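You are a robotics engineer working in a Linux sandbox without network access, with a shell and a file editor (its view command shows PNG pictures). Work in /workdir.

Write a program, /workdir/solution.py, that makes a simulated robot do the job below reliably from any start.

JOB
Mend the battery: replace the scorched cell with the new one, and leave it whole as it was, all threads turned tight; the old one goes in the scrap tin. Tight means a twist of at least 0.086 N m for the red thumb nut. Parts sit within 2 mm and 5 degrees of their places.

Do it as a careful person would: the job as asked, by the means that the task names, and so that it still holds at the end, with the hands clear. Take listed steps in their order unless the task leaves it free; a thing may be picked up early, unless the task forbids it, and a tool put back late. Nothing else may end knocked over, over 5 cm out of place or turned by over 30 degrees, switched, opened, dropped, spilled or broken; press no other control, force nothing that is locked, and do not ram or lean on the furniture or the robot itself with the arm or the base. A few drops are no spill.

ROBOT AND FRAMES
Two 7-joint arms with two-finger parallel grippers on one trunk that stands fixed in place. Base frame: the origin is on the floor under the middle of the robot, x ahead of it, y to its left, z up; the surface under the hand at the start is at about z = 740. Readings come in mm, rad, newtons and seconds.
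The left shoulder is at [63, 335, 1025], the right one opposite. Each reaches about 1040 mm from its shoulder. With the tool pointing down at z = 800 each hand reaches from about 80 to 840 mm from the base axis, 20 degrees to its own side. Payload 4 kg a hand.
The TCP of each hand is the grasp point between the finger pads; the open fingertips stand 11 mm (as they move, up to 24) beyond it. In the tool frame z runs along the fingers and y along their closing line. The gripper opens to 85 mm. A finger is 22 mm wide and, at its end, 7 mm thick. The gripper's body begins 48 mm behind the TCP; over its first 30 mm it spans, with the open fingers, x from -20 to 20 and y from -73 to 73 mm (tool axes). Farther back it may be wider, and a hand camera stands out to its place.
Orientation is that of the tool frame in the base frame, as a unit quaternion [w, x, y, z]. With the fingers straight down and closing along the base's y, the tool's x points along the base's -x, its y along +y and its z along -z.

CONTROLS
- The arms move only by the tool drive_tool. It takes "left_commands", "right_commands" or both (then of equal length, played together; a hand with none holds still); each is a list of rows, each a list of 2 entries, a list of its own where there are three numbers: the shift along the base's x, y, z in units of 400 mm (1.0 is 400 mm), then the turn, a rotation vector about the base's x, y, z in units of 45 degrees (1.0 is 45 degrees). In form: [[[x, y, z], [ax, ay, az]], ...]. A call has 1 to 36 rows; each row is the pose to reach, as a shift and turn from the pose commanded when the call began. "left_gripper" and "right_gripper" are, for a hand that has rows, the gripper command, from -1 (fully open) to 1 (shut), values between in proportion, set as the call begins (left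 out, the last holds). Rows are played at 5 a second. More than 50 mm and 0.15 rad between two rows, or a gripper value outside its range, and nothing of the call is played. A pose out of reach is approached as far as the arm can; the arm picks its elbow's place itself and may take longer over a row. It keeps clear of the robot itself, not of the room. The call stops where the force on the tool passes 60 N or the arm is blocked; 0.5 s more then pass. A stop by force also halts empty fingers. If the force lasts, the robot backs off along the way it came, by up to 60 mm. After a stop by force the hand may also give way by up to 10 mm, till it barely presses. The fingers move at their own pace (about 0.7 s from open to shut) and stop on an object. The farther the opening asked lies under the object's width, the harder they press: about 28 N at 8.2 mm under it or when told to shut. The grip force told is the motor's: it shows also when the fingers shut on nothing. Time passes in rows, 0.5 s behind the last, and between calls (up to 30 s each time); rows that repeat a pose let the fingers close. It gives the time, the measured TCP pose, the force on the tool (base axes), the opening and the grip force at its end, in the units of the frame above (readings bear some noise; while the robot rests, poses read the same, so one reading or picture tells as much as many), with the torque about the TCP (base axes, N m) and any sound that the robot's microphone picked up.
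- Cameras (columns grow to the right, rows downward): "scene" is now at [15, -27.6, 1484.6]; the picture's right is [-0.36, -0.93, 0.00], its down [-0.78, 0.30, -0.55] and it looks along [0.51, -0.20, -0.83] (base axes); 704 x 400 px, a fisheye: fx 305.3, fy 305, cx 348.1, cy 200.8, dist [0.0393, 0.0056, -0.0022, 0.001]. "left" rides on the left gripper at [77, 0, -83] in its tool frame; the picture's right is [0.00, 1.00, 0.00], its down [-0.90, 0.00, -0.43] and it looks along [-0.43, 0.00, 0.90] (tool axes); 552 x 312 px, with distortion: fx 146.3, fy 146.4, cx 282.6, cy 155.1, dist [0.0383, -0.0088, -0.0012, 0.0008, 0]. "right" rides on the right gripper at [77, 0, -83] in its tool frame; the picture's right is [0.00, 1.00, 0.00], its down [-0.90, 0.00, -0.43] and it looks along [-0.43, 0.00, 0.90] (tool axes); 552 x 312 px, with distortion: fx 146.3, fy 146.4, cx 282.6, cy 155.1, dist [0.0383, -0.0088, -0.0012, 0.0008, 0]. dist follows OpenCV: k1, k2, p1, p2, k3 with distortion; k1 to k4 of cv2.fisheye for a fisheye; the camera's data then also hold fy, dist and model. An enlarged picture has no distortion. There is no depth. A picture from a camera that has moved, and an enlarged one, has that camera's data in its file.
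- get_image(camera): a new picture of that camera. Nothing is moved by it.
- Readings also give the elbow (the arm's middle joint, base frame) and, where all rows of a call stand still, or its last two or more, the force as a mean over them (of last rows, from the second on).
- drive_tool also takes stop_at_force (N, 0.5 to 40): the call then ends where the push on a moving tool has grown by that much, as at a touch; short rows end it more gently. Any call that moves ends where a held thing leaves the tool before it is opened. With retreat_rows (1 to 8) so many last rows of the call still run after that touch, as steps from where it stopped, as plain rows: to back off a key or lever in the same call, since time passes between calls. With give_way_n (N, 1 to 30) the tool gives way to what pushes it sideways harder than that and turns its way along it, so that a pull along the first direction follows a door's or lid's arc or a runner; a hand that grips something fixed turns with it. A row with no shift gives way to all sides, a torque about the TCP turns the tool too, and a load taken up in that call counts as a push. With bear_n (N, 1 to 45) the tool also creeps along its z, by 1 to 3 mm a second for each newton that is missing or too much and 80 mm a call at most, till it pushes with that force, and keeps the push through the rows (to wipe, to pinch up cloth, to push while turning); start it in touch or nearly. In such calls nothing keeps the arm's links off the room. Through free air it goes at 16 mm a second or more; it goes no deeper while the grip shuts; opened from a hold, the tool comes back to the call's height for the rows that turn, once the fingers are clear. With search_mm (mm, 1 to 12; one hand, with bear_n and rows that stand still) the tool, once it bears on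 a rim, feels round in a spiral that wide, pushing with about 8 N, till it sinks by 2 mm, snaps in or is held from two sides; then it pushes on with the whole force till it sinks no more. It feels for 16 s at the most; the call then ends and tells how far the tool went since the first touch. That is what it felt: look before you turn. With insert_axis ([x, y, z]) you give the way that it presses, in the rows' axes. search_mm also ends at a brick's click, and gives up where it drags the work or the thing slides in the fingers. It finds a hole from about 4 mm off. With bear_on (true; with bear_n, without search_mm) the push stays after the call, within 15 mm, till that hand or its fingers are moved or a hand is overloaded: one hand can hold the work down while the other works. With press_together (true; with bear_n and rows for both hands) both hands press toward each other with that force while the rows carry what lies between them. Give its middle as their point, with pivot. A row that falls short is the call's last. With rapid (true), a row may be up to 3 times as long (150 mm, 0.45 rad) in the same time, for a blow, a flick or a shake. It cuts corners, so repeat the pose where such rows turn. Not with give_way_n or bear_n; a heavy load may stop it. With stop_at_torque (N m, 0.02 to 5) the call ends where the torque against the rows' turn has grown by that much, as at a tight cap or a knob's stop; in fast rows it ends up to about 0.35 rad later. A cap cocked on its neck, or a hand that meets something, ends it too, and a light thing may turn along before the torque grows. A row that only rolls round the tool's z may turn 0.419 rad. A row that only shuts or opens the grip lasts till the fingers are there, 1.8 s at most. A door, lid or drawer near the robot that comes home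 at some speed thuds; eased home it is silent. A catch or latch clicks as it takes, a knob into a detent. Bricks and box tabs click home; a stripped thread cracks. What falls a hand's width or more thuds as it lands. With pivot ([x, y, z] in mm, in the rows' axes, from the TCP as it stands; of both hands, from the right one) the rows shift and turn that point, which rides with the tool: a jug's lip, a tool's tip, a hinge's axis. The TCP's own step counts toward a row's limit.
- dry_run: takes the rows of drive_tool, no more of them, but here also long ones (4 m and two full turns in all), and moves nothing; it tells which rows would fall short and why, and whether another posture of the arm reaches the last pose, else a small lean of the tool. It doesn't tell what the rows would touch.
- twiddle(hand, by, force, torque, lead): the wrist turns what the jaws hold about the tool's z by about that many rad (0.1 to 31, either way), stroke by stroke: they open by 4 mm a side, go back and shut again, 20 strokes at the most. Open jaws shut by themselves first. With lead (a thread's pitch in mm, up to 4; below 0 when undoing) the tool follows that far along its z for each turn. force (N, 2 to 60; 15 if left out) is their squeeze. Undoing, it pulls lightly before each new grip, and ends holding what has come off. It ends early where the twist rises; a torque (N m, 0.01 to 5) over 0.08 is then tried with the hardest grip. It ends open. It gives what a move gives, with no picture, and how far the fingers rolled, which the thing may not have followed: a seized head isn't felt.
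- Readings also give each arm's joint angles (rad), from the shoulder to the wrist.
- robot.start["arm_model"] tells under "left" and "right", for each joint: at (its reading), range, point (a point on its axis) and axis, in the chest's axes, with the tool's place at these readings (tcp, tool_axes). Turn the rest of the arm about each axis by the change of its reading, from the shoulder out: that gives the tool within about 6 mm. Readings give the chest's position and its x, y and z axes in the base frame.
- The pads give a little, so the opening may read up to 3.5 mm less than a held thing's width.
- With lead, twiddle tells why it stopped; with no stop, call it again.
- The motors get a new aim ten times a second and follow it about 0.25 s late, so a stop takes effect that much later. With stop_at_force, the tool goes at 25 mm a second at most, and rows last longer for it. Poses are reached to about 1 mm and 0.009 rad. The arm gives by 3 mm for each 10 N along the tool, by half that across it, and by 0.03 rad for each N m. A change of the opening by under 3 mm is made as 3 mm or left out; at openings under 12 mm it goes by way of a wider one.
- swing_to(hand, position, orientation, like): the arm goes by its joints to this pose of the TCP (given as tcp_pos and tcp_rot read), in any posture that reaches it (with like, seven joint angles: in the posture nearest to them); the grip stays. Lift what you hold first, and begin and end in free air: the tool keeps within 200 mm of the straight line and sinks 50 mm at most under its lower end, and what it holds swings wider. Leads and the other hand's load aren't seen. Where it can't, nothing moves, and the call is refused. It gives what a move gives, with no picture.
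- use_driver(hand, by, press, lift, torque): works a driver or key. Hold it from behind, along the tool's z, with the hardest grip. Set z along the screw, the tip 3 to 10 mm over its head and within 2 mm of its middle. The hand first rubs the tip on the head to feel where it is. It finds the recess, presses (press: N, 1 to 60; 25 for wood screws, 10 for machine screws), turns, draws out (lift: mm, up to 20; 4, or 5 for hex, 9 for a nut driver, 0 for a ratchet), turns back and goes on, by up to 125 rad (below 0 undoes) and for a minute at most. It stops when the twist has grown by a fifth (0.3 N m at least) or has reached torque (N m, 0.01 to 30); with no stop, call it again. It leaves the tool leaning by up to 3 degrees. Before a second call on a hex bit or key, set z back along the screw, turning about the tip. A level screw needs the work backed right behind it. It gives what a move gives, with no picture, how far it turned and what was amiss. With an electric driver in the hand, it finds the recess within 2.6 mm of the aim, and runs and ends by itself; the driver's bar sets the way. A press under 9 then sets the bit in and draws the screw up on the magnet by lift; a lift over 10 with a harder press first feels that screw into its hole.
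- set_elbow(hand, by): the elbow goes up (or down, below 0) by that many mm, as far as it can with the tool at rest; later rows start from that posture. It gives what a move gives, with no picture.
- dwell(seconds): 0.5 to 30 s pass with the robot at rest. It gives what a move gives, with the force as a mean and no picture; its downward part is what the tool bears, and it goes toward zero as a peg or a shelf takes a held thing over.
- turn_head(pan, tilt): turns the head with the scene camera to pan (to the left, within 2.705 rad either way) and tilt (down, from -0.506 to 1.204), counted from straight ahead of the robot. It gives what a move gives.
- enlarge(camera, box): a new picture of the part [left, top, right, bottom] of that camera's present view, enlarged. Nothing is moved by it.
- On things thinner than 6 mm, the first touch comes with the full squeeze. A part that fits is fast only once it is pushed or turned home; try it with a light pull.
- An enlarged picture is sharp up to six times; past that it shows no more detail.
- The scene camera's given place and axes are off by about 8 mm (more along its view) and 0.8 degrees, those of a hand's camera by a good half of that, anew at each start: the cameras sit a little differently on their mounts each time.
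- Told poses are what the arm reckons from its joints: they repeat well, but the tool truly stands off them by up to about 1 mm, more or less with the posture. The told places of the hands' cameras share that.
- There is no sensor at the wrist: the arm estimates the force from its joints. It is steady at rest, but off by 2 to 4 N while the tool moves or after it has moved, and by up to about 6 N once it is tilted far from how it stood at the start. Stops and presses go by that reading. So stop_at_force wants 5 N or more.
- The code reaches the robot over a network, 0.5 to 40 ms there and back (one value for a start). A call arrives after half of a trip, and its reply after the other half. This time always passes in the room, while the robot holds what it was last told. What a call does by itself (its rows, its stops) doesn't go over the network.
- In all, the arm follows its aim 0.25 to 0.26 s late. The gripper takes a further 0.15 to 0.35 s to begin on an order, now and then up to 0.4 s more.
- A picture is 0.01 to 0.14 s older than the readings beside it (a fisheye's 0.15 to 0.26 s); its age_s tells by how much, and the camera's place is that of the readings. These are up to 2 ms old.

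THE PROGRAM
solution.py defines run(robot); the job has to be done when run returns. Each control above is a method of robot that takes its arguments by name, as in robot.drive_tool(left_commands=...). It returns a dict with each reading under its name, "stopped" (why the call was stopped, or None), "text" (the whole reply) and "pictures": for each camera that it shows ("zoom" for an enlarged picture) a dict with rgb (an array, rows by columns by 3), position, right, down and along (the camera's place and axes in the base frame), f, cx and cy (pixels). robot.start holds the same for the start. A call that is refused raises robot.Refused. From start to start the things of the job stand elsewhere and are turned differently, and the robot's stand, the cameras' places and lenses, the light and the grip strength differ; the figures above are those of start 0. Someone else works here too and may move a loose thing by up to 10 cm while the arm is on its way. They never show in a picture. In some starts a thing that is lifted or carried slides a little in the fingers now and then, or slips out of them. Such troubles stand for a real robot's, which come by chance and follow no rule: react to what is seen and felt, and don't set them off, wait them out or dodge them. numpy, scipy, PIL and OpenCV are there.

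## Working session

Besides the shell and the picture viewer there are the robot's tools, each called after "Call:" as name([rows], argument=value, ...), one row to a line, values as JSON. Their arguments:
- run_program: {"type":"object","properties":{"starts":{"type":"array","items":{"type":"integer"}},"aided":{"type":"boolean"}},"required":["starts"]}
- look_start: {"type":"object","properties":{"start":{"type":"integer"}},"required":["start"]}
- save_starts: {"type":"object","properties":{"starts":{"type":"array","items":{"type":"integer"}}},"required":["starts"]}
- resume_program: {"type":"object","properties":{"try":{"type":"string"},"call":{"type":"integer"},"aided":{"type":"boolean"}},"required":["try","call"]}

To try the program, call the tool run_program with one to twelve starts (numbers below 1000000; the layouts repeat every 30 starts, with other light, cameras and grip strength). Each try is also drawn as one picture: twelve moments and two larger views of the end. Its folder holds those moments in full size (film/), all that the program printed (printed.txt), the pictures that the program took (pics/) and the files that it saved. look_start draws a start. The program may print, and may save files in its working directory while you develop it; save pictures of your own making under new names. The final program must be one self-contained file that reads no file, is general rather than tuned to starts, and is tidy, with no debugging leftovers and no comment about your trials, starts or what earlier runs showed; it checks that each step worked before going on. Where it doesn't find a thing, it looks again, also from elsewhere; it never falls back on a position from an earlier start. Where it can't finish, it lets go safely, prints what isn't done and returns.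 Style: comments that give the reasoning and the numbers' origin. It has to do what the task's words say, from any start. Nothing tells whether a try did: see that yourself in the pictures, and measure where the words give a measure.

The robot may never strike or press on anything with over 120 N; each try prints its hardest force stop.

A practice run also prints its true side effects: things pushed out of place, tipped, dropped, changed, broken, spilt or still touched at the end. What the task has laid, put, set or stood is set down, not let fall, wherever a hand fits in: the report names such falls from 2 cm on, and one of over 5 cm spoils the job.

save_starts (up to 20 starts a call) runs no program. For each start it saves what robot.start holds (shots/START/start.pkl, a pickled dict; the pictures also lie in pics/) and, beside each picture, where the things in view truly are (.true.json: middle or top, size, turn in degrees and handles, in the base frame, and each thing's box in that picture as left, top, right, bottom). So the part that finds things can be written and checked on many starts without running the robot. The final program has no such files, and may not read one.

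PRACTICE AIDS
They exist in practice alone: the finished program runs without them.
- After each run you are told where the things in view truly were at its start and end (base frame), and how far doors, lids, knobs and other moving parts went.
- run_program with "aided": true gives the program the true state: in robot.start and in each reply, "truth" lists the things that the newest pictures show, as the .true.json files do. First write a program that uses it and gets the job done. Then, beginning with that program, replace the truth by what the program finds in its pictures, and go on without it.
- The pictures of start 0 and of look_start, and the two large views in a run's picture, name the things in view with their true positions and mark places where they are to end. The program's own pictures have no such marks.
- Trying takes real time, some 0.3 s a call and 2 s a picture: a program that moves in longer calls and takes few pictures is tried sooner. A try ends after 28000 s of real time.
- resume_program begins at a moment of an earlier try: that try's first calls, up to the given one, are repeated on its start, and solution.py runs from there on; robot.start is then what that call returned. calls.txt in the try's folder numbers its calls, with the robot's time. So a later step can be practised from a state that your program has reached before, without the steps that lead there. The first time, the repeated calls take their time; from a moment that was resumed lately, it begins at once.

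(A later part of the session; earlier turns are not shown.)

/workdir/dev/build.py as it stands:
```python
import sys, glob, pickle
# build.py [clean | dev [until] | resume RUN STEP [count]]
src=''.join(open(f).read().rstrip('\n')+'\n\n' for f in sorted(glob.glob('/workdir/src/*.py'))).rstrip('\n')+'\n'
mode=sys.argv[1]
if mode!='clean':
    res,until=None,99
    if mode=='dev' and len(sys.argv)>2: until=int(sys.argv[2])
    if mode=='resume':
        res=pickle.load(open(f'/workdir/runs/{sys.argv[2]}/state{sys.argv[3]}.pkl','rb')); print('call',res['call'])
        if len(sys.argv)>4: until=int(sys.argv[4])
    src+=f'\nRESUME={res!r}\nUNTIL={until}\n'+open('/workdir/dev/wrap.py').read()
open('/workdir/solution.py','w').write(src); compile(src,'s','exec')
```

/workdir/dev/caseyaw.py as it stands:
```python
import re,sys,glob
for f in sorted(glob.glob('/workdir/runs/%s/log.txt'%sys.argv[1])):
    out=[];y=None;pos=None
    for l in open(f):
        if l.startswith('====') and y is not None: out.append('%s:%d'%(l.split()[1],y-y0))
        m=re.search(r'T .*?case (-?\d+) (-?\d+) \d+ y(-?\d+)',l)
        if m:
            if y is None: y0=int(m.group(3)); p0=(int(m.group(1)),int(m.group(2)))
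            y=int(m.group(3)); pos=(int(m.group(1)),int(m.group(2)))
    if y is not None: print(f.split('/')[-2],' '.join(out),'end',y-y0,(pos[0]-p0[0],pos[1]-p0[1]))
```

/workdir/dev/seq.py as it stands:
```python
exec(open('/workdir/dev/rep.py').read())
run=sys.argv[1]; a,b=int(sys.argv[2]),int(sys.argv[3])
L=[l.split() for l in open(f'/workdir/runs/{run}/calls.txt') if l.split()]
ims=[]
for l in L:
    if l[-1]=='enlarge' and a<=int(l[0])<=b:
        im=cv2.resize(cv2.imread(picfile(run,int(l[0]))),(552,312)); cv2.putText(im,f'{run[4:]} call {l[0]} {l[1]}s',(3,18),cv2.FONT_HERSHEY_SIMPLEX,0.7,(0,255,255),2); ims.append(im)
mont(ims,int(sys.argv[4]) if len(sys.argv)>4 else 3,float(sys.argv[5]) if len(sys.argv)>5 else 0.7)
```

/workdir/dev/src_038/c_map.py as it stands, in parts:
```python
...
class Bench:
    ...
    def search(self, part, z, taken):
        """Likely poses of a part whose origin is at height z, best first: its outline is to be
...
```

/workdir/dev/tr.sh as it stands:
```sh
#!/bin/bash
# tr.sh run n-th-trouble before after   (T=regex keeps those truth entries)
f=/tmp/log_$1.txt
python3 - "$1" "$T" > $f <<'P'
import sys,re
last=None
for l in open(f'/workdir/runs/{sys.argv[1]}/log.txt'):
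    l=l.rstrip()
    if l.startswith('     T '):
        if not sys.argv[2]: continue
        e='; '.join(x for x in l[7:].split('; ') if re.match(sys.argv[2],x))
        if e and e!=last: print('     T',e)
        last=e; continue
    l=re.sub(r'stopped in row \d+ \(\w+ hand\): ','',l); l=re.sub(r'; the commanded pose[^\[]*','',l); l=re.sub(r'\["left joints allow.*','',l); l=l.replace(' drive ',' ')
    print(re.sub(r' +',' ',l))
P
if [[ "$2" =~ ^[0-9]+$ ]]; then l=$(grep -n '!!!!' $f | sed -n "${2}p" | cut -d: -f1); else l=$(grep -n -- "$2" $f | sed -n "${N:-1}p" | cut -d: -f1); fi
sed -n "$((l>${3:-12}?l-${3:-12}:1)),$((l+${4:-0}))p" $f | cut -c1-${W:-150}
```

View /workdir/v/a.png

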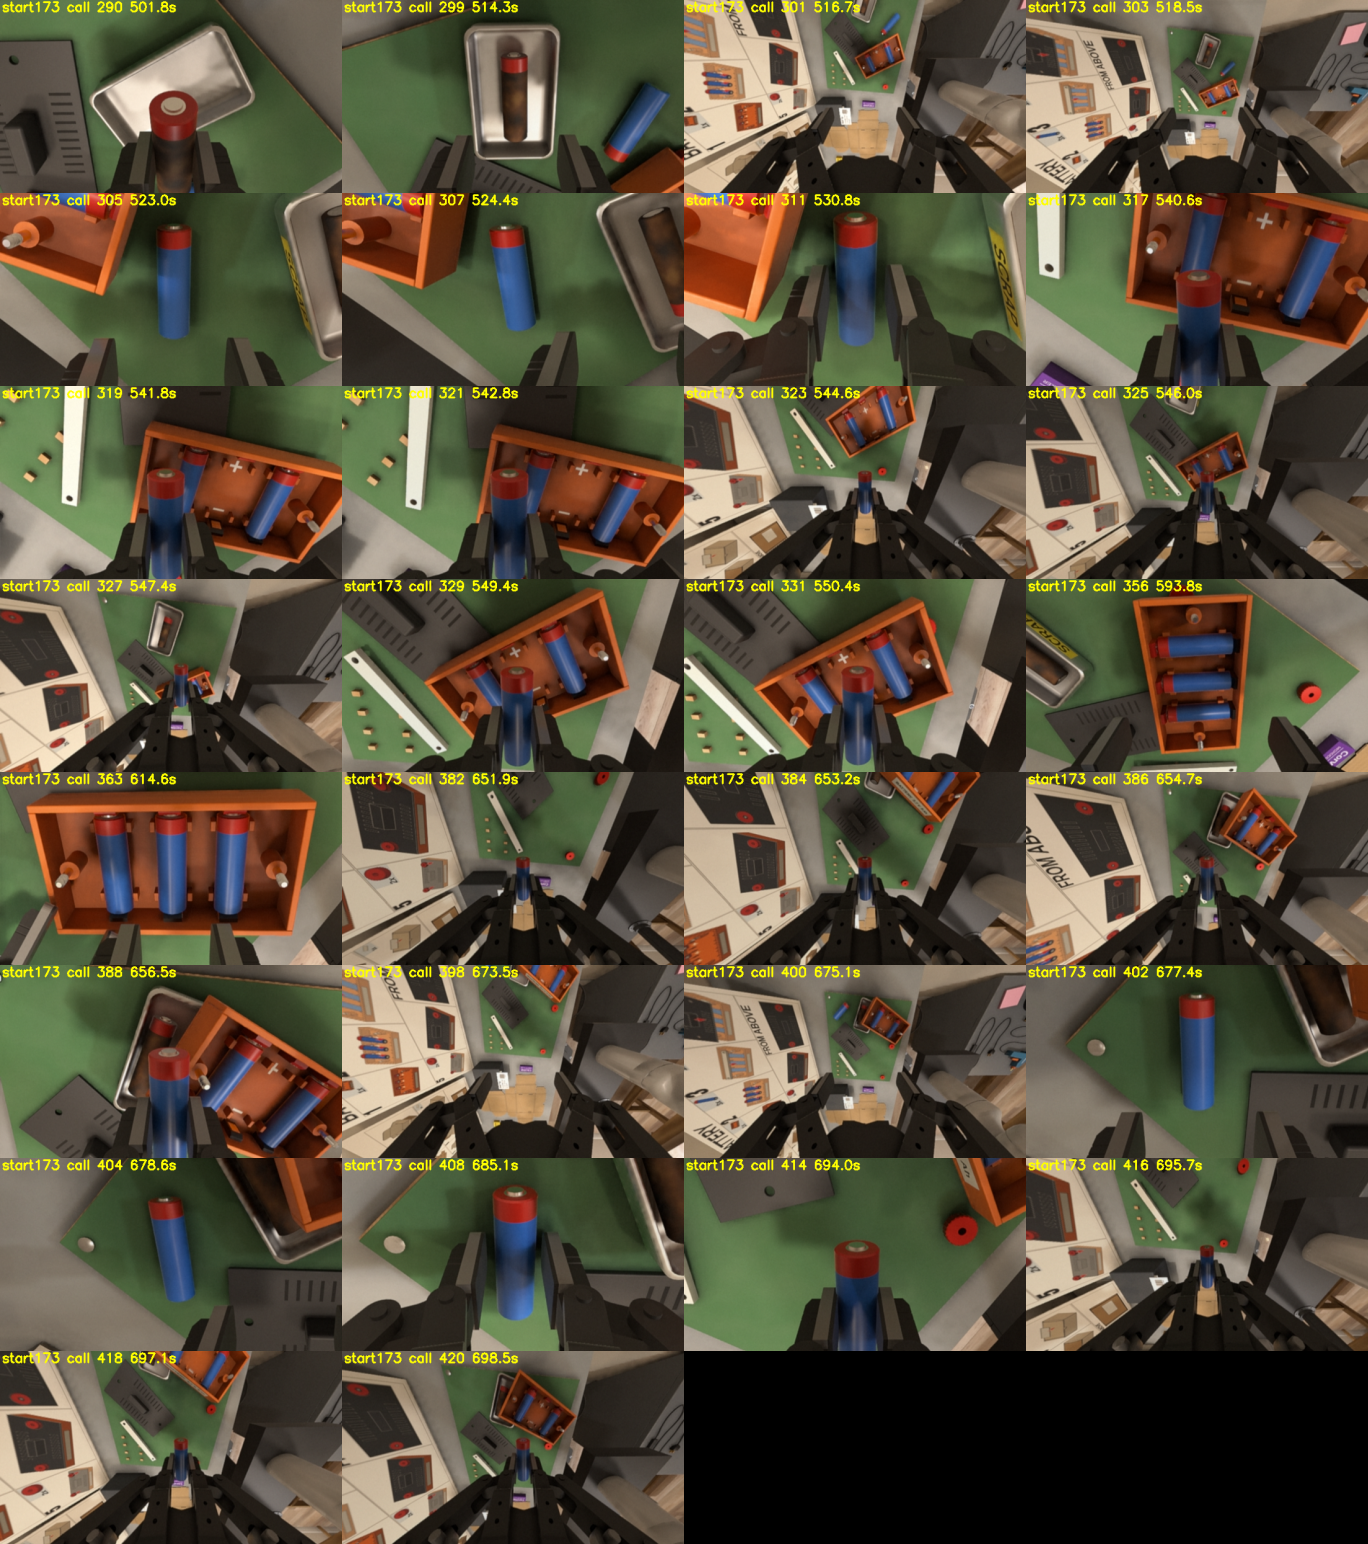

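```bash
cd /workdir && python3 dev/build.py dev 8
```

```text
(no output)
```

Call:
run_program(starts=[173,171], aided=true)

```text
start 173: the program ran to its end; ended at 586 s after 343 calls; force stops 0; side effects: none; picture: runs/040_start173/film.png
truly, at the start (base frame, mm): battery case middle [410.0, -428.0, 772.0], turned -141.0 degrees; battery case lid middle [410.0, -428.0, 797.0], turned -141.0 degrees; cell middle [360.0, -565.0, 759.0], turned -43.0 degrees; red thumb nut middle [459.0, -389.0, 793.0], turned -141.0 degrees; red thumb nut middle [362.0, -467.0, 793.0], turned -141.0 degrees; scrap tin top [439.0, -626.0, 754.0], turned -111.0 degrees; scrap tin middle [439.0, -626.0, 761.0], turned -111.0 degrees; green kit board middle [442.0, -509.0, 748.0], turned -96.0 degrees; mailer front wall middle [337.0, 0.0, 741.0], turned to 0.0 degrees (shut 90.0, open 0.0); mailer middle [425.0, 0.0, 741.0], turned -90.0 degrees; mailer right front ear middle [338.0, -110.0, 741.0], turned to -0.0 degrees (shut 90.0, open 0.0); mailer right outer wall middle [425.0, -120.0, 741.0], turned to -0.0 degrees (shut 90.0, open 0.0); mailer right wall top middle [425.0, -155.0, 741.0], turned to 0.0 degrees (shut 90.0, open 0.0); mailer back wall middle [513.0, 0.0, 741.0], turned to -0.0 degrees (shut 90.0, open 0.0); mailer left front ear middle [338.0, 110.0, 741.0], turned to -0.0 degrees (shut 90.0, open 0.0); mailer left outer wall middle [425.0, 120.0, 741.0], turned to -0.0 degrees (shut 90.0, open 0.0)
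truly, at the end (base frame, mm): battery case middle [403.0, -432.0, 772.0], turned -140.0 degrees; white clamp bar middle [522.0, -638.0, 754.0], turned -141.0 degrees; battery case lid middle [498.0, -524.0, 764.0], turned -50.0 degrees; cell middle [431.0, -409.0, 765.0], turned -140.0 degrees; cell middle [403.0, -432.0, 765.0], turned -140.0 degrees; cell middle [376.0, -455.0, 765.0], turned -140.0 degrees; red thumb nut middle [349.0, -360.0, 756.0], turned -75.0 degrees; red thumb nut middle [331.0, -515.0, 756.0], turned -109.0 degrees; scorched cell middle [445.0, -630.0, 763.0], turned 159.0 degrees; scrap tin top [438.0, -625.0, 754.0], turned -111.0 degrees; green kit board middle [442.0, -509.0, 748.0], turned -96.0 degrees; microcontroller middle [425.0, -262.0, 748.0], turned -4.0 degrees; scrap tin middle [438.0, -625.0, 761.0], turned -111.0 degrees; label middle [525.0, -240.0, 816.0], turned -90.0 degrees; mailer right inner wall middle [425.0, -189.0, 741.0], turned to 0.0 degrees (shut 90.0, open 0.0); label feeder middle [586.0, -240.0, 777.0], turned -90.0 degrees
truly, parts that move: mailer front wall turns from 90 (shut) to 0 (open) degrees: 0 at the start, 0 to 0 on the way, 0 at the end; mailer right front ear turns from 90 (shut) to 0 (open) degrees: -0 at the start, -0 to -0 on the way, -0 at the end; mailer right outer wall turns from 90 (shut) to 0 (open) degrees: -0 at the start, -0 to -0 on the way, -0 at the end; mailer right wall top turns from 90 (shut) to 0 (open) degrees: 0 at the start, 0 to 0 on the way, 0 at the end; mailer back wall turns from 90 (shut) to 0 (open) degrees: -0 at the start, -0 to -0 on the way, -0 at the end; mailer left front ear turns from 90 (shut) to 0 (open) degrees: -0 at the start, -0 to -0 on the way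, -0 at the end; mailer left outer wall turns from 90 (shut) to 0 (open) degrees: -0 at the start, -0 to -0 on the way, -0 at the end; mailer left wall top turns from 90 (shut) to 0 (open) degrees: 0 at the start, 0 to 0 on the way, 0 at the end
The battery is mended.

start 171: the program ran to its end; ended at 733 s after 410 calls; force stops 0; side effects: none; picture: runs/040_start171/film.png
truly, at the start (base frame, mm): battery case middle [431.0, -534.0, 772.0], turned -82.0 degrees; battery case lid middle [431.0, -534.0, 797.0], turned -82.0 degrees; cell middle [419.0, -401.0, 759.0], turned 72.0 degrees; red thumb nut middle [422.0, -473.0, 793.0], turned -82.0 degrees; red thumb nut middle [440.0, -595.0, 793.0], turned -82.0 degrees; scrap tin top [592.0, -481.0, 754.0], turned -147.0 degrees; mailer right front ear middle [338.0, -60.0, 741.0], turned to -0.0 degrees (shut 90.0, open 0.0); mailer right outer wall middle [425.0, -70.0, 741.0], turned to -0.0 degrees (shut 90.0, open 0.0); mailer right wall top middle [425.0, -105.0, 741.0], turned to 0.0 degrees (shut 90.0, open 0.0); mailer front wall middle [337.0, 50.0, 741.0], turned to 0.0 degrees (shut 90.0, open 0.0); mailer middle [425.0, 50.0, 741.0], turned -90.0 degrees; label middle [525.0, -190.0, 816.0], turned -90.0 degrees; mailer right inner wall middle [425.0, -139.0, 741.0], turned to 0.0 degrees (shut 90.0, open 0.0); mailer right back ear middle [512.0, -60.0, 741.0], turned to 0.0 degrees (shut 90.0, open 0.0); mailer back wall middle [513.0, 50.0, 741.0], turned to -0.0 degrees (shut 90.0, open 0.0); microcontroller middle [425.0, -212.0, 748.0], turned -4.0 degrees
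truly, at the end (base frame, mm): battery case middle [428.0, -529.0, 772.0], turned -81.0 degrees; white clamp bar middle [529.0, -534.0, 754.0], turned -51.0 degrees; battery case lid middle [421.0, -324.0, 764.0], turned -6.0 degrees; cell middle [422.0, -494.0, 765.0], turned -81.0 degrees; cell middle [428.0, -530.0, 765.0], turned -81.0 degrees; cell middle [433.0, -565.0, 765.0], turned -81.0 degrees; red thumb nut middle [342.0, -556.0, 756.0], turned -37.0 degrees; red thumb nut middle [344.0, -506.0, 756.0], turned -70.0 degrees; scorched cell middle [600.0, -494.0, 763.0], turned 123.0 degrees; scrap tin top [592.0, -481.0, 754.0], turned -147.0 degrees; green kit board middle [462.0, -467.0, 748.0], turned -97.0 degrees; scrap tin middle [592.0, -481.0, 761.0], turned -147.0 degrees; mailer front wall middle [337.0, 50.0, 741.0], turned to 0.0 degrees (shut 90.0, open 0.0); mailer left front ear middle [338.0, 160.0, 741.0], turned to -0.0 degrees (shut 90.0, open 0.0); mailer middle [425.0, 50.0, 741.0], turned -90.0 degrees; mailer left outer wall middle [425.0, 170.0, 741.0], turned to -0.0 degrees (shut 90.0, open 0.0)
truly, parts that move: mailer right front ear turns from 90 (shut) to 0 (open) degrees: -0 at the start, -0 to -0 on the way, -0 at the end; mailer right outer wall turns from 90 (shut) to 0 (open) degrees: -0 at the start, -0 to -0 on the way, -0 at the end; mailer right wall top turns from 90 (shut) to 0 (open) degrees: 0 at the start, 0 to 0 on the way, 0 at the end; mailer front wall turns from 90 (shut) to 0 (open) degrees: 0 at the start, 0 to 0 on the way, 0 at the end; mailer right inner wall turns from 90 (shut) to 0 (open) degrees: 0 at the start, 0 to 0 on the way, 0 at the end; mailer right back ear turns from 90 (shut) to 0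 (open) degrees: 0 at the start, 0 to 0 on the way, 0 at the end; mailer back wall turns from 90 (shut) to 0 (open) degrees: -0 at the start, -0 to -0 on the way, -0 at the end; mailer left front ear turns from 90 (shut) to 0 (open) degrees: -0 at the start, -0 to -0 on the way, -0 at the end
fit the new cell: the new cell does not sit in its clips, or lies the wrong way round
The battery is mended.
```

```bash
cd /workdir && T='case|cell' dev/tr.sh 040_start171 1 75 0 | head -62
```

```text
 316 557s r 421.5 -402.9 779.0 y161.8 t0.3 w17.9 F [-2.1 -0.5 3.3] j7 -33 ey -448
     T case 429 -529 772 y-81 t0; cell 423 -494 765 y-81 t0; cell 419 -402 783 y72 t11
 317 560s r 421.8 -402.9 802.6 y161.8 t0.3 w17.9 F [-3.4 -1.1 -0.1] j7 -31 ey -447
     T case 429 -529 772 y-81 t0; cell 423 -494 765 y-81 t0; cell 419 -402 836 y72 t11
 318 561s r 421.7 -403.1 856.1 y161.8 t0.3 w17.9 F [-2.6 0.5 -1.6] j7 -27 ey -442
     T case 429 -529 772 y-81 t0; cell 423 -494 765 y-81 t0; cell 432 -528 836 y-81 t11
 319 566s r 428.8 -528.9 855.8 y9.2 t0.1 w17.9 F [-3.2 1.5 1. ] j7 -134 ey -402
 > find case
 320 567s r 428.7 -528.9 856.0 y9.3 t0.2 w17.9 F [-3. 1.2 1. ] j7 -134 ey -402
     T case 429 -529 772 y-81 t0; cell 423 -494 765 y-81 t0; cell 432 -528 836 y-81 t11; cell 434 -565 765 y-81 t0
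 fit case [321] 429.4 -528.8 750.0 y-81.0 t0.0 d [-0.1 0.7 0. ] q0.99
 < find 429.4 -528.8 750.0 y-81.0 t0.0
 > lower 429.4 -528.8 765.0 y9.0 t0.0
 322 568s r 428.7 -528.9 855.9 y9.3 t0.1 w17.9 F [-3.2 1.2 0.9] j7 -134 ey -402
     T case 429 -529 772 y-81 t0; cell 423 -494 765 y-81 t0; cell 432 -528 793 y-81 t11; cell 434 -565 765 y-81 t0
 323 570s r 428.6 -528.8 812.4 y8.8 t0.1 w17.9 F [ 0.3 -1. 2.7] j7 -132 ey -415 g9.0
     T case 429 -529 772 y-81 t0; cell 423 -494 765 y-81 t0; cell 432 -529 790 y-81 t11; cell 434 -565 765 y-81 t0
 324 571s r 429.1 -529.0 810.1 y8.8 t0.1 w17.9 F [-1.5 -0.6 2.4] j7 -132 ey -416 g9.0
     T case 429 -529 772 y-81 t0; cell 423 -494 765 y-81 t0; cell 433 -528 787 y-81 t12; cell 434 -565 765 y-81 t0
 325 572s r 429.5 -528.5 806.4 y9.3 t0.8 w17.9 F [-1.3 -1.8 2.1] j7 -132 ey -413 g9.0
     T case 429 -529 772 y-81 t0; cell 423 -494 765 y-81 t0; cell 432 -529 774 y-84 t21; cell 434 -565 765 y-81 t0
 326 576s r 430.1 -528.9 790.1 y9.3 t0.6 w17.9 F [-0.5 -1.4 3. ] j7 -132 ey -423 g22 STOP force
     T case 429 -529 772 y-81 t0; cell 423 -494 765 y-81 t0; cell 432 -529 774 y-84 t20; cell 434 -565 765 y-81 t0
 327 578s r 429.8 -528.6 790.0 y9.3 t0.3 w17.9 F [-2.1 -0.4 2.1] j7 -132 ey -424 g22 STOP force
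 > check_grasp
 grasp [-0.3 0. 19.5] [ 0. -0.4 -179.9]
 < lower 5.524367664689976
 off [0.6 0.2 5.5]
     T case 429 -529 772 y-81 t0; cell 423 -494 765 y-81 t0; cell 432 -528 774 y-84 t20; cell 434 -565 765 y-81 t0
 328 579s r 429.0 -528.6 789.7 y9.3 t0.3 w27.0 F [-3.1 2.7 1.5] j7 -132 ey -424
 > press_home
 329 580s r 428.7 -528.6 856.5 y9.3 t0.3 w27.0 F [-0.6 -0.9 0.7] j7 -133 ey -400
 330 585s r 416.4 -530.9 825.9 y173.2 t0.4 w0.0 F [-1.2 0.3 1.5] j7 -3 ey -522
 331 586s r 416.0 -531.2 823.3 y-171.3 t0.5 w0.0 F [-1.4 0.4 1.4] j7 9 ey -533
     T case 429 -529 772 y-81 t0; cell 423 -494 765 y-81 t0; cell 432 -529 774 y-84 t20; cell 434 -565 765 y-81 t0
 332 590s r 416.0 -531.1 805.4 y-171.1 t0.3 w0.0 F [-1.8 -0.4 5.9] j7 8 ey -541 g18 STOP force
     T case 429 -529 772 y-81 t0; cell 423 -494 765 y-81 t0; cell 432 -529 774 y-84 t20; cell 435 -565 765 y-81 t0
 333 592s r 415.7 -531.5 805.3 y-170.9 t0.5 w0.0 F [-1.5 2.3 4.7] j7 8 ey -540 g18 STOP force
 334 593s r 415.2 -531.1 823.5 y-170.9 t0.4 w0.0 F [-0.5 -1.2 1. ] j7 10 ey -534
 335 594s r 443.5 -527.0 823.1 y-171.4 t0.3 w0.0 F [-0.7 -0.3 1.9] j7 9 ey -534
 336 596s r 442.6 -527.1 813.7 y-171.4 t0.1 w0.0 F [-0.6 -0.4 3.4] j7 8 ey -535 g18 STOP force
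     T case 429 -529 772 y-81 t0; cell 424 -494 765 y-81 t0; cell 432 -529 774 y-84 t20; cell 435 -565 765 y-81 t0
 337 598s r 442.7 -527.1 813.7 y-170.9 t0.1 w0.0 F [-2.6 0.6 4.4] j7 8 ey -535 g18 STOP force
 338 599s r 443.9 -525.9 823.0 y-170.9 t0.5 w0.0 F [-2.1 0.2 0.9] j7 9 ey -530
 339 600s r 416.0 -530.8 824.5 y-171.2 t0.3 w0.0 F [-1. -0.7 1.5] j7 11 ey -531
 340 603s r 415.6 -531.3 805.2 y-171.2 t0.4 w0.0 F [-1.3 -0.5 3.4] j7 10 ey -536 g18 STOP force
 341 605s r 415.7 -531.6 805.2 y-171.1 t0.0 w0.0 F [-3.2 0.1 3.5] j7 10 ey -535 g18 STOP force
 342 606s r 415.4 -530.9 823.2 y-171.1 t0.0 w0.0 F [-0.9 0.5 0. ] j7 11 ey -529
 < press_home 14.869142813409212
 > find case
 343 607s r 415.5 -531.0 856.0 y-171.1 t0.1 w0.0 F [-1.2 0.9 0.7] j7 14 ey -517
 344 610s r 428.9 -529.0 856.1 y98.9 t0.5 w85.1 F [-1.1 -0.9 1.4] j7 -59 ey -456
 fit case [345] 429.2 -528.7 750.0 y-81.1 t0.0 d [-0.1 -0.2 0. ] q0.98
 < find 429.2 -528.7 750.0 y-81.1 t0.0
 346 613s r 430.2 -528.8 881.0 y-170.9 t0.4 w27.4 F [-1.4 -0.2 -0.6] j7 15 ey -508
 > brace
 347 624s l swing 402.5 -429.8 872.7 y110.7 t55.0 w78.3 F [ 1.9 -1.2 -1.4] j7 -54 ey 6
 348 625s l 420.7 -474.8 810.9 y111.1 t55.1 w78.3 F [ 0.1 -1.8 -0.9] j7 -54 ey -25
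 349 628s l 420.2 -476.5 800.2 y111.0 t55.3 w78.3 F [-0.1 -0.5 1.6] j7 -53 ey -31 g9.0 STOP force
 350 630s l 419.9 -476.8 800.2 y110.8 t55.3 w78.3 F [-1.1 -0.7 1.3] j7 -53 ey -30 g9.0 STOP force
 351 631s l 420.1 -477.5 800.1 y110.7 t55.2 w79.0 F [-0.9 1.4 7.1] j7 -53 ey -29
 fit case [352] 428.7 -529.2 750.0 y-81.2 t0.0 d [ 0.4 -0.6 0. ] q0.88
```

```bash
cd /workdir && T='case' dev/tr.sh 040_start173 '==== 6' 0 45 | grep -v "fit "; python3 dev/seq.py 039_start173 255 290 3 0.8; sed -n '270,290p' runs/039_start173/calls.txt | tr '\n' ';'
```

```text
==== 6 put the scorched cell in the tin attempt 0 call 269 t 454.0
 > find scrap tin
 270 456s r 439.2 -626.2 856.5 y69.4 t0.2 w40.0 F [2.2 1.8 0.4] j7 -62 ey -449
 < find 438.9 -626.4 750.0 y-111.2 t0.0
 > find_slot
 > find case
 272 458s r 403.8 -429.1 855.7 y39.5 t0.1 w84.8 F [0.7 1.8 1. ] j7 -109 ey -331
 < find 404.2 -429.8 750.0 y-140.1 t0.0
 274 461s r 404.1 -431.2 880.8 y130.2 t0.3 w27.2 F [-0.2 2.1 -0.2] j7 -32 ey -373
 > brace
 275 470s l swing 418.5 -308.6 878.9 y99.9 t54.9 w85.1 F [-1.1 -0.3 -2.6] j7 -30 ey 119
 276 471s l 425.8 -356.9 816.5 y99.8 t55.0 w31.7 F [-3. -0.6 -4. ] j7 -27 ey 67
 277 474s l 427.0 -357.5 805.8 y99.8 t55.3 w31.7 F [-3.7 -0.6 -2.3] j7 -26 ey 63 g9.0 STOP force
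 278 476s l 426.8 -357.3 805.7 y99.9 t55.3 w31.7 F [-3.2 -0.8 -0.3] j7 -26 ey 63 g9.0 STOP force
 279 476s l 427.8 -358.0 805.6 y99.9 t55.3 w32.0 F [-4.3 3.1 6.6] j7 -26 ey 63
 > pick scorched cell 403.8 -430.0 765.0 y-50.2 t0.0 403.8 -430.0 784.0 y129.8 t0.0 18.3
 281 477s r 403.1 -429.6 855.8 y129.6 t0.3 w27.2 F [0.3 0.8 2.1] j7 -33 ey -378
 282 481s r 404.5 -429.5 794.4 y130.1 t0.3 w27.2 F [0.9 0.6 1. ] j7 -32 ey -392 g9.0
 283 482s r 403.4 -429.9 783.6 y129.6 t0.1 w27.2 F [ 0.8 2.4 -0.2] j7 -32 ey -394 g9.0
 284 484s r 404.3 -429.6 783.8 y129.7 t0.3 w18.4 F [ 0.7 5.5 -0.8] j7 -32 ey -397
     T case 403 -432 772 y-140 t0
 285 487s r 403.9 -430.4 808.2 y129.6 t0.3 w18.4 F [0. 2.7 0.9] j7 -32 ey -390 ['heard: pop']
 286 488s r 403.2 -430.0 855.7 y129.6 t0.3 w18.4 F [ 0.6 2.4 -0.9] j7 -32 ey -377
 287 489s l 426.6 -357.5 821.1 y99.8 t54.8 w31.7 F [-3.2 -1.9 -3. ] j7 -28 ey 73
 288 490s l 418.6 -308.8 909.8 y100.2 t55.1 w31.7 F [-3.2 -2.4 -2.2] j7 -34 ey 141
 289 499s l swing 375.1 99.8 1059.9 y-0.1 t0.3 w31.7 F [ 0.8 0.8 -0.9] j7 138 ey 311
 > find scrap tin
 290 501s r 438.9 -626.8 855.7 y129.7 t0.2 w18.4 F [-0.4 2.6 -0.6] j7 -10 ey -475
 < find 438.1 -626.0 750.0 y-111.1 t0.0
 > lower 438.1 -626.0 763.0 y-111.1 t0.0
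 292 504s r 438.6 -626.4 855.8 y68.8 t0.4 w18.4 F [-0.4 1.8 0. ] j7 -60 ey -443
 293 507s r 437.5 -625.5 795.9 y68.9 t0.4 w18.4 F [ 0.9 2.8 -1. ] j7 -58 ey -463 g9.0
 294 508s r 438.3 -625.6 793.0 y68.9 t0.4 w18.4 F [0.8 1.7 0. ] j7 -58 ey -464 g9.0
 295 509s r 438.1 -626.2 790.0 y68.4 t0.4 w18.4 F [0.9 3.1 0.1] j7 -59 ey -463 g9.0
 296 511s r 438.3 -626.3 782.0 y68.7 t0.1 w18.4 F [-0.5 2.1 0.5] j7 -58 ey -467 g9.0 STOP force
 297 512s r 438.4 -626.3 781.9 y68.8 t0.3 w18.4 F [0.8 2.6 1.3] j7 -58 ey -468 g9.0 STOP force
 < lower 0.10323949147755229
 off [ 0.4 -0.3 0.1]
 298 514s r 438.6 -626.3 781.9 y68.8 t0.3 w26.8 F [1.3 2.4 0. ] j7 -58 ey -468
 > lies_in_tin
 > find scrap tin
 299 515s r 437.5 -626.7 855.7 y68.7 t0.3 w26.8 F [-0.2 2.7 -1. ] j7 -60 ey -441
270 455.6 s enlarge;271 457.8 s drive_tool;272 457.8 s enlarge;273 461.0 s drive_tool;274 470.2 s swing_to;275 471.5 s drive_tool;276 474.2 s drive_tool;277 475.8 s drive_tool;278 476.8 s drive_tool;279 476.8 s enlarge;280 477.7 s drive_tool;281 480.9 s drive_tool;282 482.9 s drive_tool;283 484.2 s drive_tool;284 486.9 s drive_tool;285 488.1 s drive_tool;286 489.0 s drive_tool;287 490.3 s drive_tool;288 499.7 s swing_to;289 501.8 s drive_tool;290 501.8 s enlarge;
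```

```bash
cd /workdir && cat > dev/probe_pull.py <<'P'
import numpy as np, cv2
def run(robot):
    def tell(r,tag):
        p=robot.get_image(camera='right'); s=robot.get_image(camera='left')
        T=[t for t in p['truth']+s['truth'] if t['name'] in('battery case','scorched cell','cell')]
        seen=set(); out=[]
        for t in T:
            k=(t['name'],tuple(t.get('middle',[])))
            if k in seen: continue
            seen.add(k); out.append({a:b for a,b in t.items() if a in('name','middle','turn','tilt','turned','lean')} if tag!='start' else t)
        print(tag,'R',r['right_tcp_pos'],r['right_wrist_force'],'L',r['left_tcp_pos'],r['left_wrist_force'],r['left_grip_width'],r.get('text','')[-60:] if 'heard' in r.get('text','') else '',[ (o['name'][:4],o.get('middle'),[v for k,v in o.items() if k not in('name','middle','box','size','handles')]) for o in out if o['name']=='battery case'])
    tell(robot.start,'start')
    for i in range(8):
        r=robot.drive_tool(right_commands=[[[0,0,z/400],[0,0,0]] for z in (2,4,4)])
        tell(r,str(i))
P
cp dev/probe_pull.py solution.py; python3 dev/caseyaw.py 2>/dev/null | tail -12; sed -n '355,372p' runs/039_start173/calls.txt | tr '\n' ';'
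```

```text
355 593.8 s drive_tool;356 593.8 s enlarge;357 597.0 s drive_tool;358 608.0 s swing_to;359 609.3 s drive_tool;360 611.9 s drive_tool;361 613.6 s drive_tool;362 614.6 s drive_tool;363 614.6 s enlarge;364 615.6 s drive_tool;365 618.5 s drive_tool;366 620.4 s drive_tool;367 621.8 s drive_tool;368 624.5 s drive_tool;369 625.6 s drive_tool;370 626.5 s drive_tool;371 627.8 s drive_tool;372 639.0 s swing_to;
```

Call:
resume_program(try="039_start173", call=283, aided=true)

```text
start 173: the program ran to its end; ended at 494 s after 26 calls; force stops 0; side effects: pack case is still touched; pack cell worn is still touched; pack case does not stay where it was left; picture: runs/041_start173/film.png
truly, at the start (base frame, mm): battery case middle [410.0, -428.0, 772.0], turned -141.0 degrees; battery case lid middle [410.0, -428.0, 797.0], turned -141.0 degrees; cell middle [360.0, -565.0, 759.0], turned -43.0 degrees; red thumb nut middle [459.0, -389.0, 793.0], turned -141.0 degrees; red thumb nut middle [362.0, -467.0, 793.0], turned -141.0 degrees; scrap tin top [439.0, -626.0, 754.0], turned -111.0 degrees; scrap tin middle [439.0, -626.0, 761.0], turned -111.0 degrees; green kit board middle [442.0, -509.0, 748.0], turned -96.0 degrees; mailer front wall middle [337.0, 0.0, 741.0], turned to 0.0 degrees (shut 90.0, open 0.0); mailer middle [425.0, 0.0, 741.0], turned -90.0 degrees; mailer right front ear middle [338.0, -110.0, 741.0], turned to -0.0 degrees (shut 90.0, open 0.0); mailer right outer wall middle [425.0, -120.0, 741.0], turned to -0.0 degrees (shut 90.0, open 0.0); mailer right wall top middle [425.0, -155.0, 741.0], turned to 0.0 degrees (shut 90.0, open 0.0); mailer back wall middle [513.0, 0.0, 741.0], turned to -0.0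 degrees (shut 90.0, open 0.0); mailer left front ear middle [338.0, 110.0, 741.0], turned to -0.0 degrees (shut 90.0, open 0.0); mailer left outer wall middle [425.0, 120.0, 741.0], turned to -0.0 degrees (shut 90.0, open 0.0)
truly, at the end (base frame, mm): battery case middle [405.0, -430.0, 796.0], turned -143.0 degrees; white clamp bar middle [518.0, -428.0, 759.0], turned -65.0 degrees; battery case lid middle [498.0, -526.0, 764.0], turned -50.0 degrees; cell middle [433.0, -411.0, 780.0], turned -143.0 degrees; cell middle [362.0, -567.0, 759.0], turned -43.0 degrees; cell middle [377.0, -453.0, 799.0], turned -143.0 degrees; red thumb nut middle [355.0, -354.0, 756.0], turned -68.0 degrees; red thumb nut middle [330.0, -513.0, 756.0], turned -109.0 degrees; scorched cell middle [405.0, -430.0, 796.0], turned -140.0 degrees; scrap tin top [439.0, -626.0, 754.0], turned -111.0 degrees; green kit board middle [442.0, -509.0, 748.0], turned -96.0 degrees; microcontroller middle [425.0, -262.0, 748.0], turned -4.0 degrees; label middle [525.0, -240.0, 816.0], turned -90.0 degrees; mailer right inner wall middle [425.0, -189.0, 741.0], turned to 0.0 degrees (shut 90.0, open 0.0); label feeder middle [586.0, -240.0, 777.0], turned -90.0 degrees; scrap tin middle [439.0, -626.0, 761.0], turned -111.0 degrees
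truly, parts that move: mailer front wall turns from 90 (shut) to 0 (open) degrees: 0 at the start, 0 to 0 on the way, 0 at the end; mailer right front ear turns from 90 (shut) to 0 (open) degrees: -0 at the start, -0 to -0 on the way, -0 at the end; mailer right outer wall turns from 90 (shut) to 0 (open) degrees: -0 at the start, -0 to -0 on the way, -0 at the end; mailer right wall top turns from 90 (shut) to 0 (open) degrees: 0 at the start, 0 to 0 on the way, 0 at the end; mailer back wall turns from 90 (shut) to 0 (open) degrees: -0 at the start, -0 to -0 on the way, -0 at the end; mailer left front ear turns from 90 (shut) to 0 (open) degrees: -0 at the start, -0 to -0 on the way, -0 at the end; mailer left outer wall turns from 90 (shut) to 0 (open) degrees: -0 at the start, -0 to -0 on the way, -0 at the end; mailer left wall top turns from 90 (shut) to 0 (open) degrees: 0 at the start, 0 to 0 on the way, 0 at the end
start R [405.6, -428.8, 784.0] [1.5, 4.7, -0.4] L [428.7, -356.5, 805.8] [-3.5, 2.6, 6.9] 32.0  [('batt', None, [[405.0, -429.0, 772.0], -140.0, 0, [750.0, 793.0]])]
0 R [405.0, -429.2, 785.5] [2.6, 2.3, -6.2] L [428.5, -356.8, 805.9] [-1.9, 1.8, 6.8] 32.0  [('batt', None, [1])]
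1 R [404.9, -428.7, 789.2] [1.3, 3.6, -6.3] L [428.3, -355.6, 806.3] [-3.2, 2.8, 8.0] 32.0  [('batt', None, [3])]
2 R [405.1, -430.5, 795.5] [0.7, 0.4, -5.8] L [428.8, -356.9, 806.7] [-3.4, 2.9, 7.5] 32.0  [('batt', None, [7])]
3 R [405.4, -429.5, 799.0] [2.3, 1.7, -8.6] L [429.0, -356.0, 807.4] [-3.6, 4.7, 8.9] 32.4  [('batt', None, [9])]
4 R [405.6, -430.0, 803.5] [2.3, 1.5, -8.6] L [429.1, -356.4, 807.8] [-4.0, 5.6, 9.1] 32.4 01, 0.0001, 1.0]]
head pan, tilt: [-0.438, 1.079]
heard: pop [('batt', None, [11])]
5 R [405.4, -429.8, 807.4] [2.6, 1.5, -9.0] L [429.8, -356.3, 808.8] [-4.7, 4.3, 8.9] 32.4  [('batt', None, [14])]
6 R [405.2, -429.6, 811.3] [1.4, 1.6, -10.0] L [430.1, -356.6, 810.0] [-3.2, 4.8, 10.6] 32.0  [('batt', None, [16])]
7 R [405.4, -429.6, 815.5] [0.5, 2.7, -9.4] L [430.6, -356.7, 811.3] [-3.2, 4.3, 11.0] 32.0  [('batt', None, [19])]
```

```bash
cd /workdir && cat > dev/pulls.py <<'P'
import re,glob,sys,numpy as np
rows=[]
for f in sorted(glob.glob(f'/workdir/runs/{sys.argv[1]}/log.txt')):
    L=open(f).read().split('\n'); case=None
    for i,l in enumerate(L):
        if l.startswith('     T '):
            m=re.search(r'(?:^     T |; )case (\S+) (\S+) (\S+) y(\S+) t(\d+)',l)
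            if m: case=[float(x) for x in m.groups()]
        if '> pick scorched cell' in l and ' 765.0 ' in l:
            left=[x for x in L[:i] if re.match(r' *\d+ +\d+s l ',x)][-1]
            w=float(re.search(r' w(\S+)',left).group(1)); hy=re.search(r' y(\S+)',left).group(1)
            c0=case; cell=[float(x) for x in l.split()[4:6]]
            along=(np.array(cell)-c0[:2])@[np.cos(np.radians(c0[3])),np.sin(np.radians(c0[3]))]
            pop=[];cs=[]
            for x in L[i:i+30]:
                if ' l swing' in x: break
                if 'pop' in x: pop.append(x.split()[6])
                m=re.search(r'(?:^     T |; )case (\S+) (\S+) (\S+) y(\S+) t(\d+)',x)
                if m: cs.append([float(v) for v in m.groups()])
            s=int(f.split('start')[1].split('/')[0])
            rows.append((c0[3],s%30,s,round(along),w,hy,pop,round(float(np.hypot(cs[-1][0]-c0[0],cs[-1][1]-c0[1]))),max(c[4] for c in cs)))
for r in sorted(rows): print(*r)
P
python3 dev/pulls.py '03[4-7]*'; python3 dev/pulls.py '0[0-3]*start*' | awk '$2==23'
```

```text
-140.0 23 143 0 32.3 99.8 ['809.0'] 0 0.0
-105.0 27 147 0 58.8 104.2 ['808.3'] 0 0.0
-104.0 12 132 1 58.9 106.7 ['808.6'] 2 0.0
-102.0 2 152 0 58.9 108.4 ['808.3'] 0 0.0
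-97.0 28 148 -1 79.2 94.3 ['807.3'] 3 0.0
-95.0 20 140 0 79.5 97.4 ['808.2'] 0 0.0
-94.0 20 140 0 79.2 97.3 ['808.6'] 0 0.0
-93.0 4 154 -1 78.9 98.7 ['807.7'] 0 0.0
-93.0 28 148 -1 79.2 99.0 [] 0 0.0
-86.0 3 153 1 78.7 105.8 ['808.0'] 2 0.0
-84.0 0 120 1 79.2 108.0 ['807.8'] 0 0.0
-84.0 0 150 1 79.2 107.9 ['807.7'] 1 0.0
-83.0 26 146 1 80.4 109.4 ['808.1'] 0 0.0
-82.0 6 156 0 78.8 109.7 ['808.8'] 1 0.0
-82.0 17 137 -1 78.8 109.7 ['807.7'] 1 0.0
-81.0 15 135 -1 78.7 111.1 ['807.5'] 0 0.0
-81.0 21 141 1 78.8 110.4 ['808.7'] 1 0.0
-78.0 11 131 0 79.2 114.1 ['807.9'] 1 0.0
-78.0 18 138 0 79.2 114.4 ['807.9'] 0 0.0
-77.0 29 149 0 79.2 114.9 ['807.8'] 1 0.0
-75.0 1 151 0 79.0 93.3 ['807.2'] 0 0.0
-75.0 5 155 1 79.2 93.7 ['808.3'] 1 0.0
-74.0 16 136 1 78.8 94.1 ['807.4'] 1 0.0
-70.0 14 134 1 79.2 98.0 ['808.3'] 1 0.0
-64.0 10 130 0 79.2 103.5 ['808.5'] 0 0.0
-64.0 25 145 2 78.9 104.4 ['808.2'] 1 0.0
-62.0 19 139 1 79.2 105.8 ['808.3'] 1 0.0
-58.0 24 144 1 78.8 110.1 ['808.8'] 1 0.0
-54.0 13 133 1 79.2 113.7 ['807.8'] 0 0.0
-50.0 13 133 1 78.3 115.5 ['857.4'] 16 16.0
-49.0 22 142 2 58.8 100.9 ['808.6'] 0 0.0
-140.0 23 143 0 32.3 99.8 ['809.0'] 0 0.0
-139.0 23 83 -1 32.5 101.8 ['808.4'] 1 0.0
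```

```bash
cd /workdir && cat > dev/probe_pull.py <<'P'
import numpy as np, cv2
PRE=(8,8)
def run(robot):
    def tell(r,tag):
        p=robot.get_image(camera='right')
        T=[list(v for k,v in t.items() if k not in('name','box','size','handles')) for t in p['truth'] if t['name']=='battery case']
        print(tag,'R',r['right_tcp_pos'][2],r['right_wrist_force'][2],'L',r['left_tcp_pos'],r['left_wrist_force'],r['left_grip_width'],'POP' if 'pop' in r.get('text','') else '',T)
    tell(robot.start,'start')
    for d in PRE:
        tell(robot.drive_tool(left_commands=[[[0,0,-d/400],[0,0,0]]]*2),'pre')
    for i in range(7):
        r=robot.drive_tool(right_commands=[[[0,0,z/400],[0,0,0]] for z in (1.5,3,3)])
        tell(r,str(i))
P
cp dev/probe_pull.py solution.py; T='case' dev/tr.sh 040_start171 '> brace' 0 14 | grep -v "fit "; for f in runs/03[4-7]_start133; do echo $f; grep -c "pop" $f/log.txt; done; T='case' dev/tr.sh 035_start133 '> brace' 0 18 | grep -v "fit "
```

```text
 > brace
 276 484s l swing 401.9 -429.9 872.7 y111.0 t55.1 w85.1 F [ 2.7 -2.2 -0.9] j7 -59 ey -1
 277 485s l 420.2 -475.5 810.5 y111.0 t55.1 w78.3 F [ 2.5 -2.7 -1.3] j7 -61 ey -29
 278 488s l 420.7 -476.9 800.6 y111.0 t55.2 w78.3 F [ 2.9 -1.2 0.6] j7 -59 ey -33 g9.0 STOP force
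 279 490s l 421.0 -476.4 800.2 y110.9 t55.0 w78.3 F [ 1.3 -0.8 1. ] j7 -59 ey -33 g9.0 STOP force
 280 491s l 421.0 -476.7 799.9 y110.9 t55.2 w79.0 F [2.5 1.7 7.4] j7 -59 ey -34
 > pick scorched cell 428.7 -529.0 765.0 y9.1 t0.0 428.7 -529.0 784.0 y-170.9 t0.0 18.3
 282 492s r 428.1 -528.9 856.2 y-170.9 t0.2 w27.7 F [-1.4 -0.3 0.4] j7 13 ey -521
 283 495s r 429.2 -528.9 794.0 y-171.1 t0.4 w27.7 F [-0.4 0.4 2.7] j7 8 ey -537 g9.0
 284 497s r 428.4 -528.3 784.2 y-171.1 t0.2 w27.7 F [-1.9 -1.2 1.8] j7 8 ey -541 g9.0
 285 498s r 429.2 -529.2 784.4 y-171.1 t0.2 w18.2 F [-1.7 -0.4 2.8] j7 8 ey -541
 286 501s r 429.4 -529.2 808.0 y-171.1 t0.2 w18.2 F [-0.9 -0.6 0.1] j7 10 ey -534 ['heard: pop']
 287 502s r 429.0 -528.8 856.1 y-171.1 t0.2 w18.2 F [-1.5 -0.4 -0.3] j7 12 ey -522
 288 503s l 420.8 -475.6 815.6 y111.1 t54.7 w78.3 F [ 2.6 -2.4 -1.9] j7 -59 ey -24
runs/034_start133
1
runs/036_start133
1Traceback (most recent call last):
  File "<stdin>", line 3, in <module>
FileNotFoundError: [Errno 2] No such file or directory: '/workdir/runs/035_start133/log.txt'
```

Call:
resume_program(try="039_start173", call=283, aided=true)

```text
start 173: the program ran to its end; ended at 497 s after 19 calls; force stops 0; side effects: pack case is still touched; pack cell worn is still touched; picture: runs/042_start173/film.png
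truly, at the start (base frame, mm): battery case middle [410.0, -428.0, 772.0], turned -141.0 degrees; battery case lid middle [410.0, -428.0, 797.0], turned -141.0 degrees; cell middle [360.0, -565.0, 759.0], turned -43.0 degrees; red thumb nut middle [459.0, -389.0, 793.0], turned -141.0 degrees; red thumb nut middle [362.0, -467.0, 793.0], turned -141.0 degrees; scrap tin top [439.0, -626.0, 754.0], turned -111.0 degrees; scrap tin middle [439.0, -626.0, 761.0], turned -111.0 degrees; green kit board middle [442.0, -509.0, 748.0], turned -96.0 degrees; mailer front wall middle [337.0, 0.0, 741.0], turned to 0.0 degrees (shut 90.0, open 0.0); mailer middle [425.0, 0.0, 741.0], turned -90.0 degrees; mailer right front ear middle [338.0, -110.0, 741.0], turned to -0.0 degrees (shut 90.0, open 0.0); mailer right outer wall middle [425.0, -120.0, 741.0], turned to -0.0 degrees (shut 90.0, open 0.0); mailer right wall top middle [425.0, -155.0, 741.0], turned to 0.0 degrees (shut 90.0, open 0.0); mailer back wall middle [513.0, 0.0, 741.0], turned to -0.0 degrees (shut 90.0, open 0.0); mailer left front ear middle [338.0, 110.0, 741.0], turned to -0.0 degrees (shut 90.0, open 0.0); mailer left outer wall middle [425.0, 120.0, 741.0], turned to -0.0 degrees (shut 90.0, open 0.0)
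truly, at the end (base frame, mm): battery case middle [402.0, -428.0, 772.0], turned -142.0 degrees; white clamp bar middle [518.0, -428.0, 759.0], turned -65.0 degrees; battery case lid middle [498.0, -526.0, 764.0], turned -50.0 degrees; cell middle [430.0, -407.0, 765.0], turned -142.0 degrees; cell middle [362.0, -567.0, 759.0], turned -43.0 degrees; cell middle [373.0, -450.0, 765.0], turned -142.0 degrees; red thumb nut middle [355.0, -354.0, 756.0], turned -68.0 degrees; red thumb nut middle [330.0, -513.0, 756.0], turned -109.0 degrees; scorched cell middle [404.0, -430.0, 786.0], turned -141.0 degrees; scrap tin top [439.0, -626.0, 754.0], turned -111.0 degrees; green kit board middle [442.0, -510.0, 748.0], turned -96.0 degrees; microcontroller middle [425.0, -262.0, 748.0], turned -4.0 degrees; label middle [525.0, -240.0, 816.0], turned -90.0 degrees; mailer right inner wall middle [425.0, -189.0, 741.0], turned to 0.0 degrees (shut 90.0, open 0.0); label feeder middle [586.0, -240.0, 777.0], turned -90.0 degrees; scrap tin middle [439.0, -626.0, 761.0], turned -111.0 degrees
truly, parts that move: mailer front wall turns from 90 (shut) to 0 (open) degrees: 0 at the start, 0 to 0 on the way, 0 at the end; mailer right front ear turns from 90 (shut) to 0 (open) degrees: -0 at the start, -0 to -0 on the way, -0 at the end; mailer right outer wall turns from 90 (shut) to 0 (open) degrees: -0 at the start, -0 to -0 on the way, -0 at the end; mailer right wall top turns from 90 (shut) to 0 (open) degrees: 0 at the start, 0 to 0 on the way, 0 at the end; mailer back wall turns from 90 (shut) to 0 (open) degrees: -0 at the start, -0 to -0 on the way, -0 at the end; mailer left front ear turns from 90 (shut) to 0 (open) degrees: -0 at the start, -0 to -0 on the way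, -0 at the end; mailer left outer wall turns from 90 (shut) to 0 (open) degrees: -0 at the start, -0 to -0 on the way, -0 at the end; mailer right inner wall turns from 90 (shut) to 0 (open) degrees: 0 at the start, 0 to 0 on the way, 0 at the end
start R 784.0 -0.4 L [428.7, -356.5, 805.8] [-3.5, 2.6, 6.9] 32.0  [[[405.0, -429.0, 772.0], -140.0, 0, [750.0, 793.0]]]
pre R 784.0 -0.3 L [428.8, -356.4, 805.5] [-5.6, 5.4, 14.5] 32.4  [[[405.0, -429.0, 772.0], -140.0, 0, [750.0, 793.0]]]
pre R 784.0 -0.3 L [435.7, -359.4, 803.9] [-0.6, 1.4, 18.2] 34.0  [[[405.0, -429.0, 772.0], -140.0, 0, [750.0, 793.0]]]
0 R 785.1 -4.5 L [435.9, -359.2, 803.8] [-0.5, 1.6, 17.9] 34.0  [[[405.0, -429.0, 772.0], -140.0, 1, [750.0, 795.0]]]
1 R 787.1 -7.0 L [438.1, -358.2, 804.0] [2.9, 1.3, 17.8] 30.1  [[[406.0, -428.0, 775.0], -141.0, 3, [750.0, 800.0]]]
2 R 790.9 -5.4 L [438.8, -357.2, 803.7] [1.2, 2.8, 17.3] 30.8  [[[406.0, -427.0, 778.0], -141.0, 5, [749.0, 806.0]]]
3 R 792.7 -7.1 L [439.3, -356.8, 803.7] [1.6, 2.9, 17.5] 30.4  [[[406.0, -427.0, 779.0], -141.0, 6, [749.0, 809.0]]]
4 R 796.1 -7.0 L [439.2, -357.5, 803.4] [2.5, 2.4, 17.0] 31.1  [[[405.0, -426.0, 781.0], -142.0, 8, [749.0, 814.0]]]
5 R 797.8 -7.3 L [439.2, -357.5, 803.4] [3.2, 2.3, 17.2] 31.7  [[[405.0, -426.0, 782.0], -142.0, 8, [749.0, 814.0]]]
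6 R 804.4 -1.0 L [434.4, -360.9, 804.0] [0.1, 1.2, 17.3] 31.7 POP [[[402.0, -428.0, 772.0], -142.0, 0, [750.0, 793.0]]]
```

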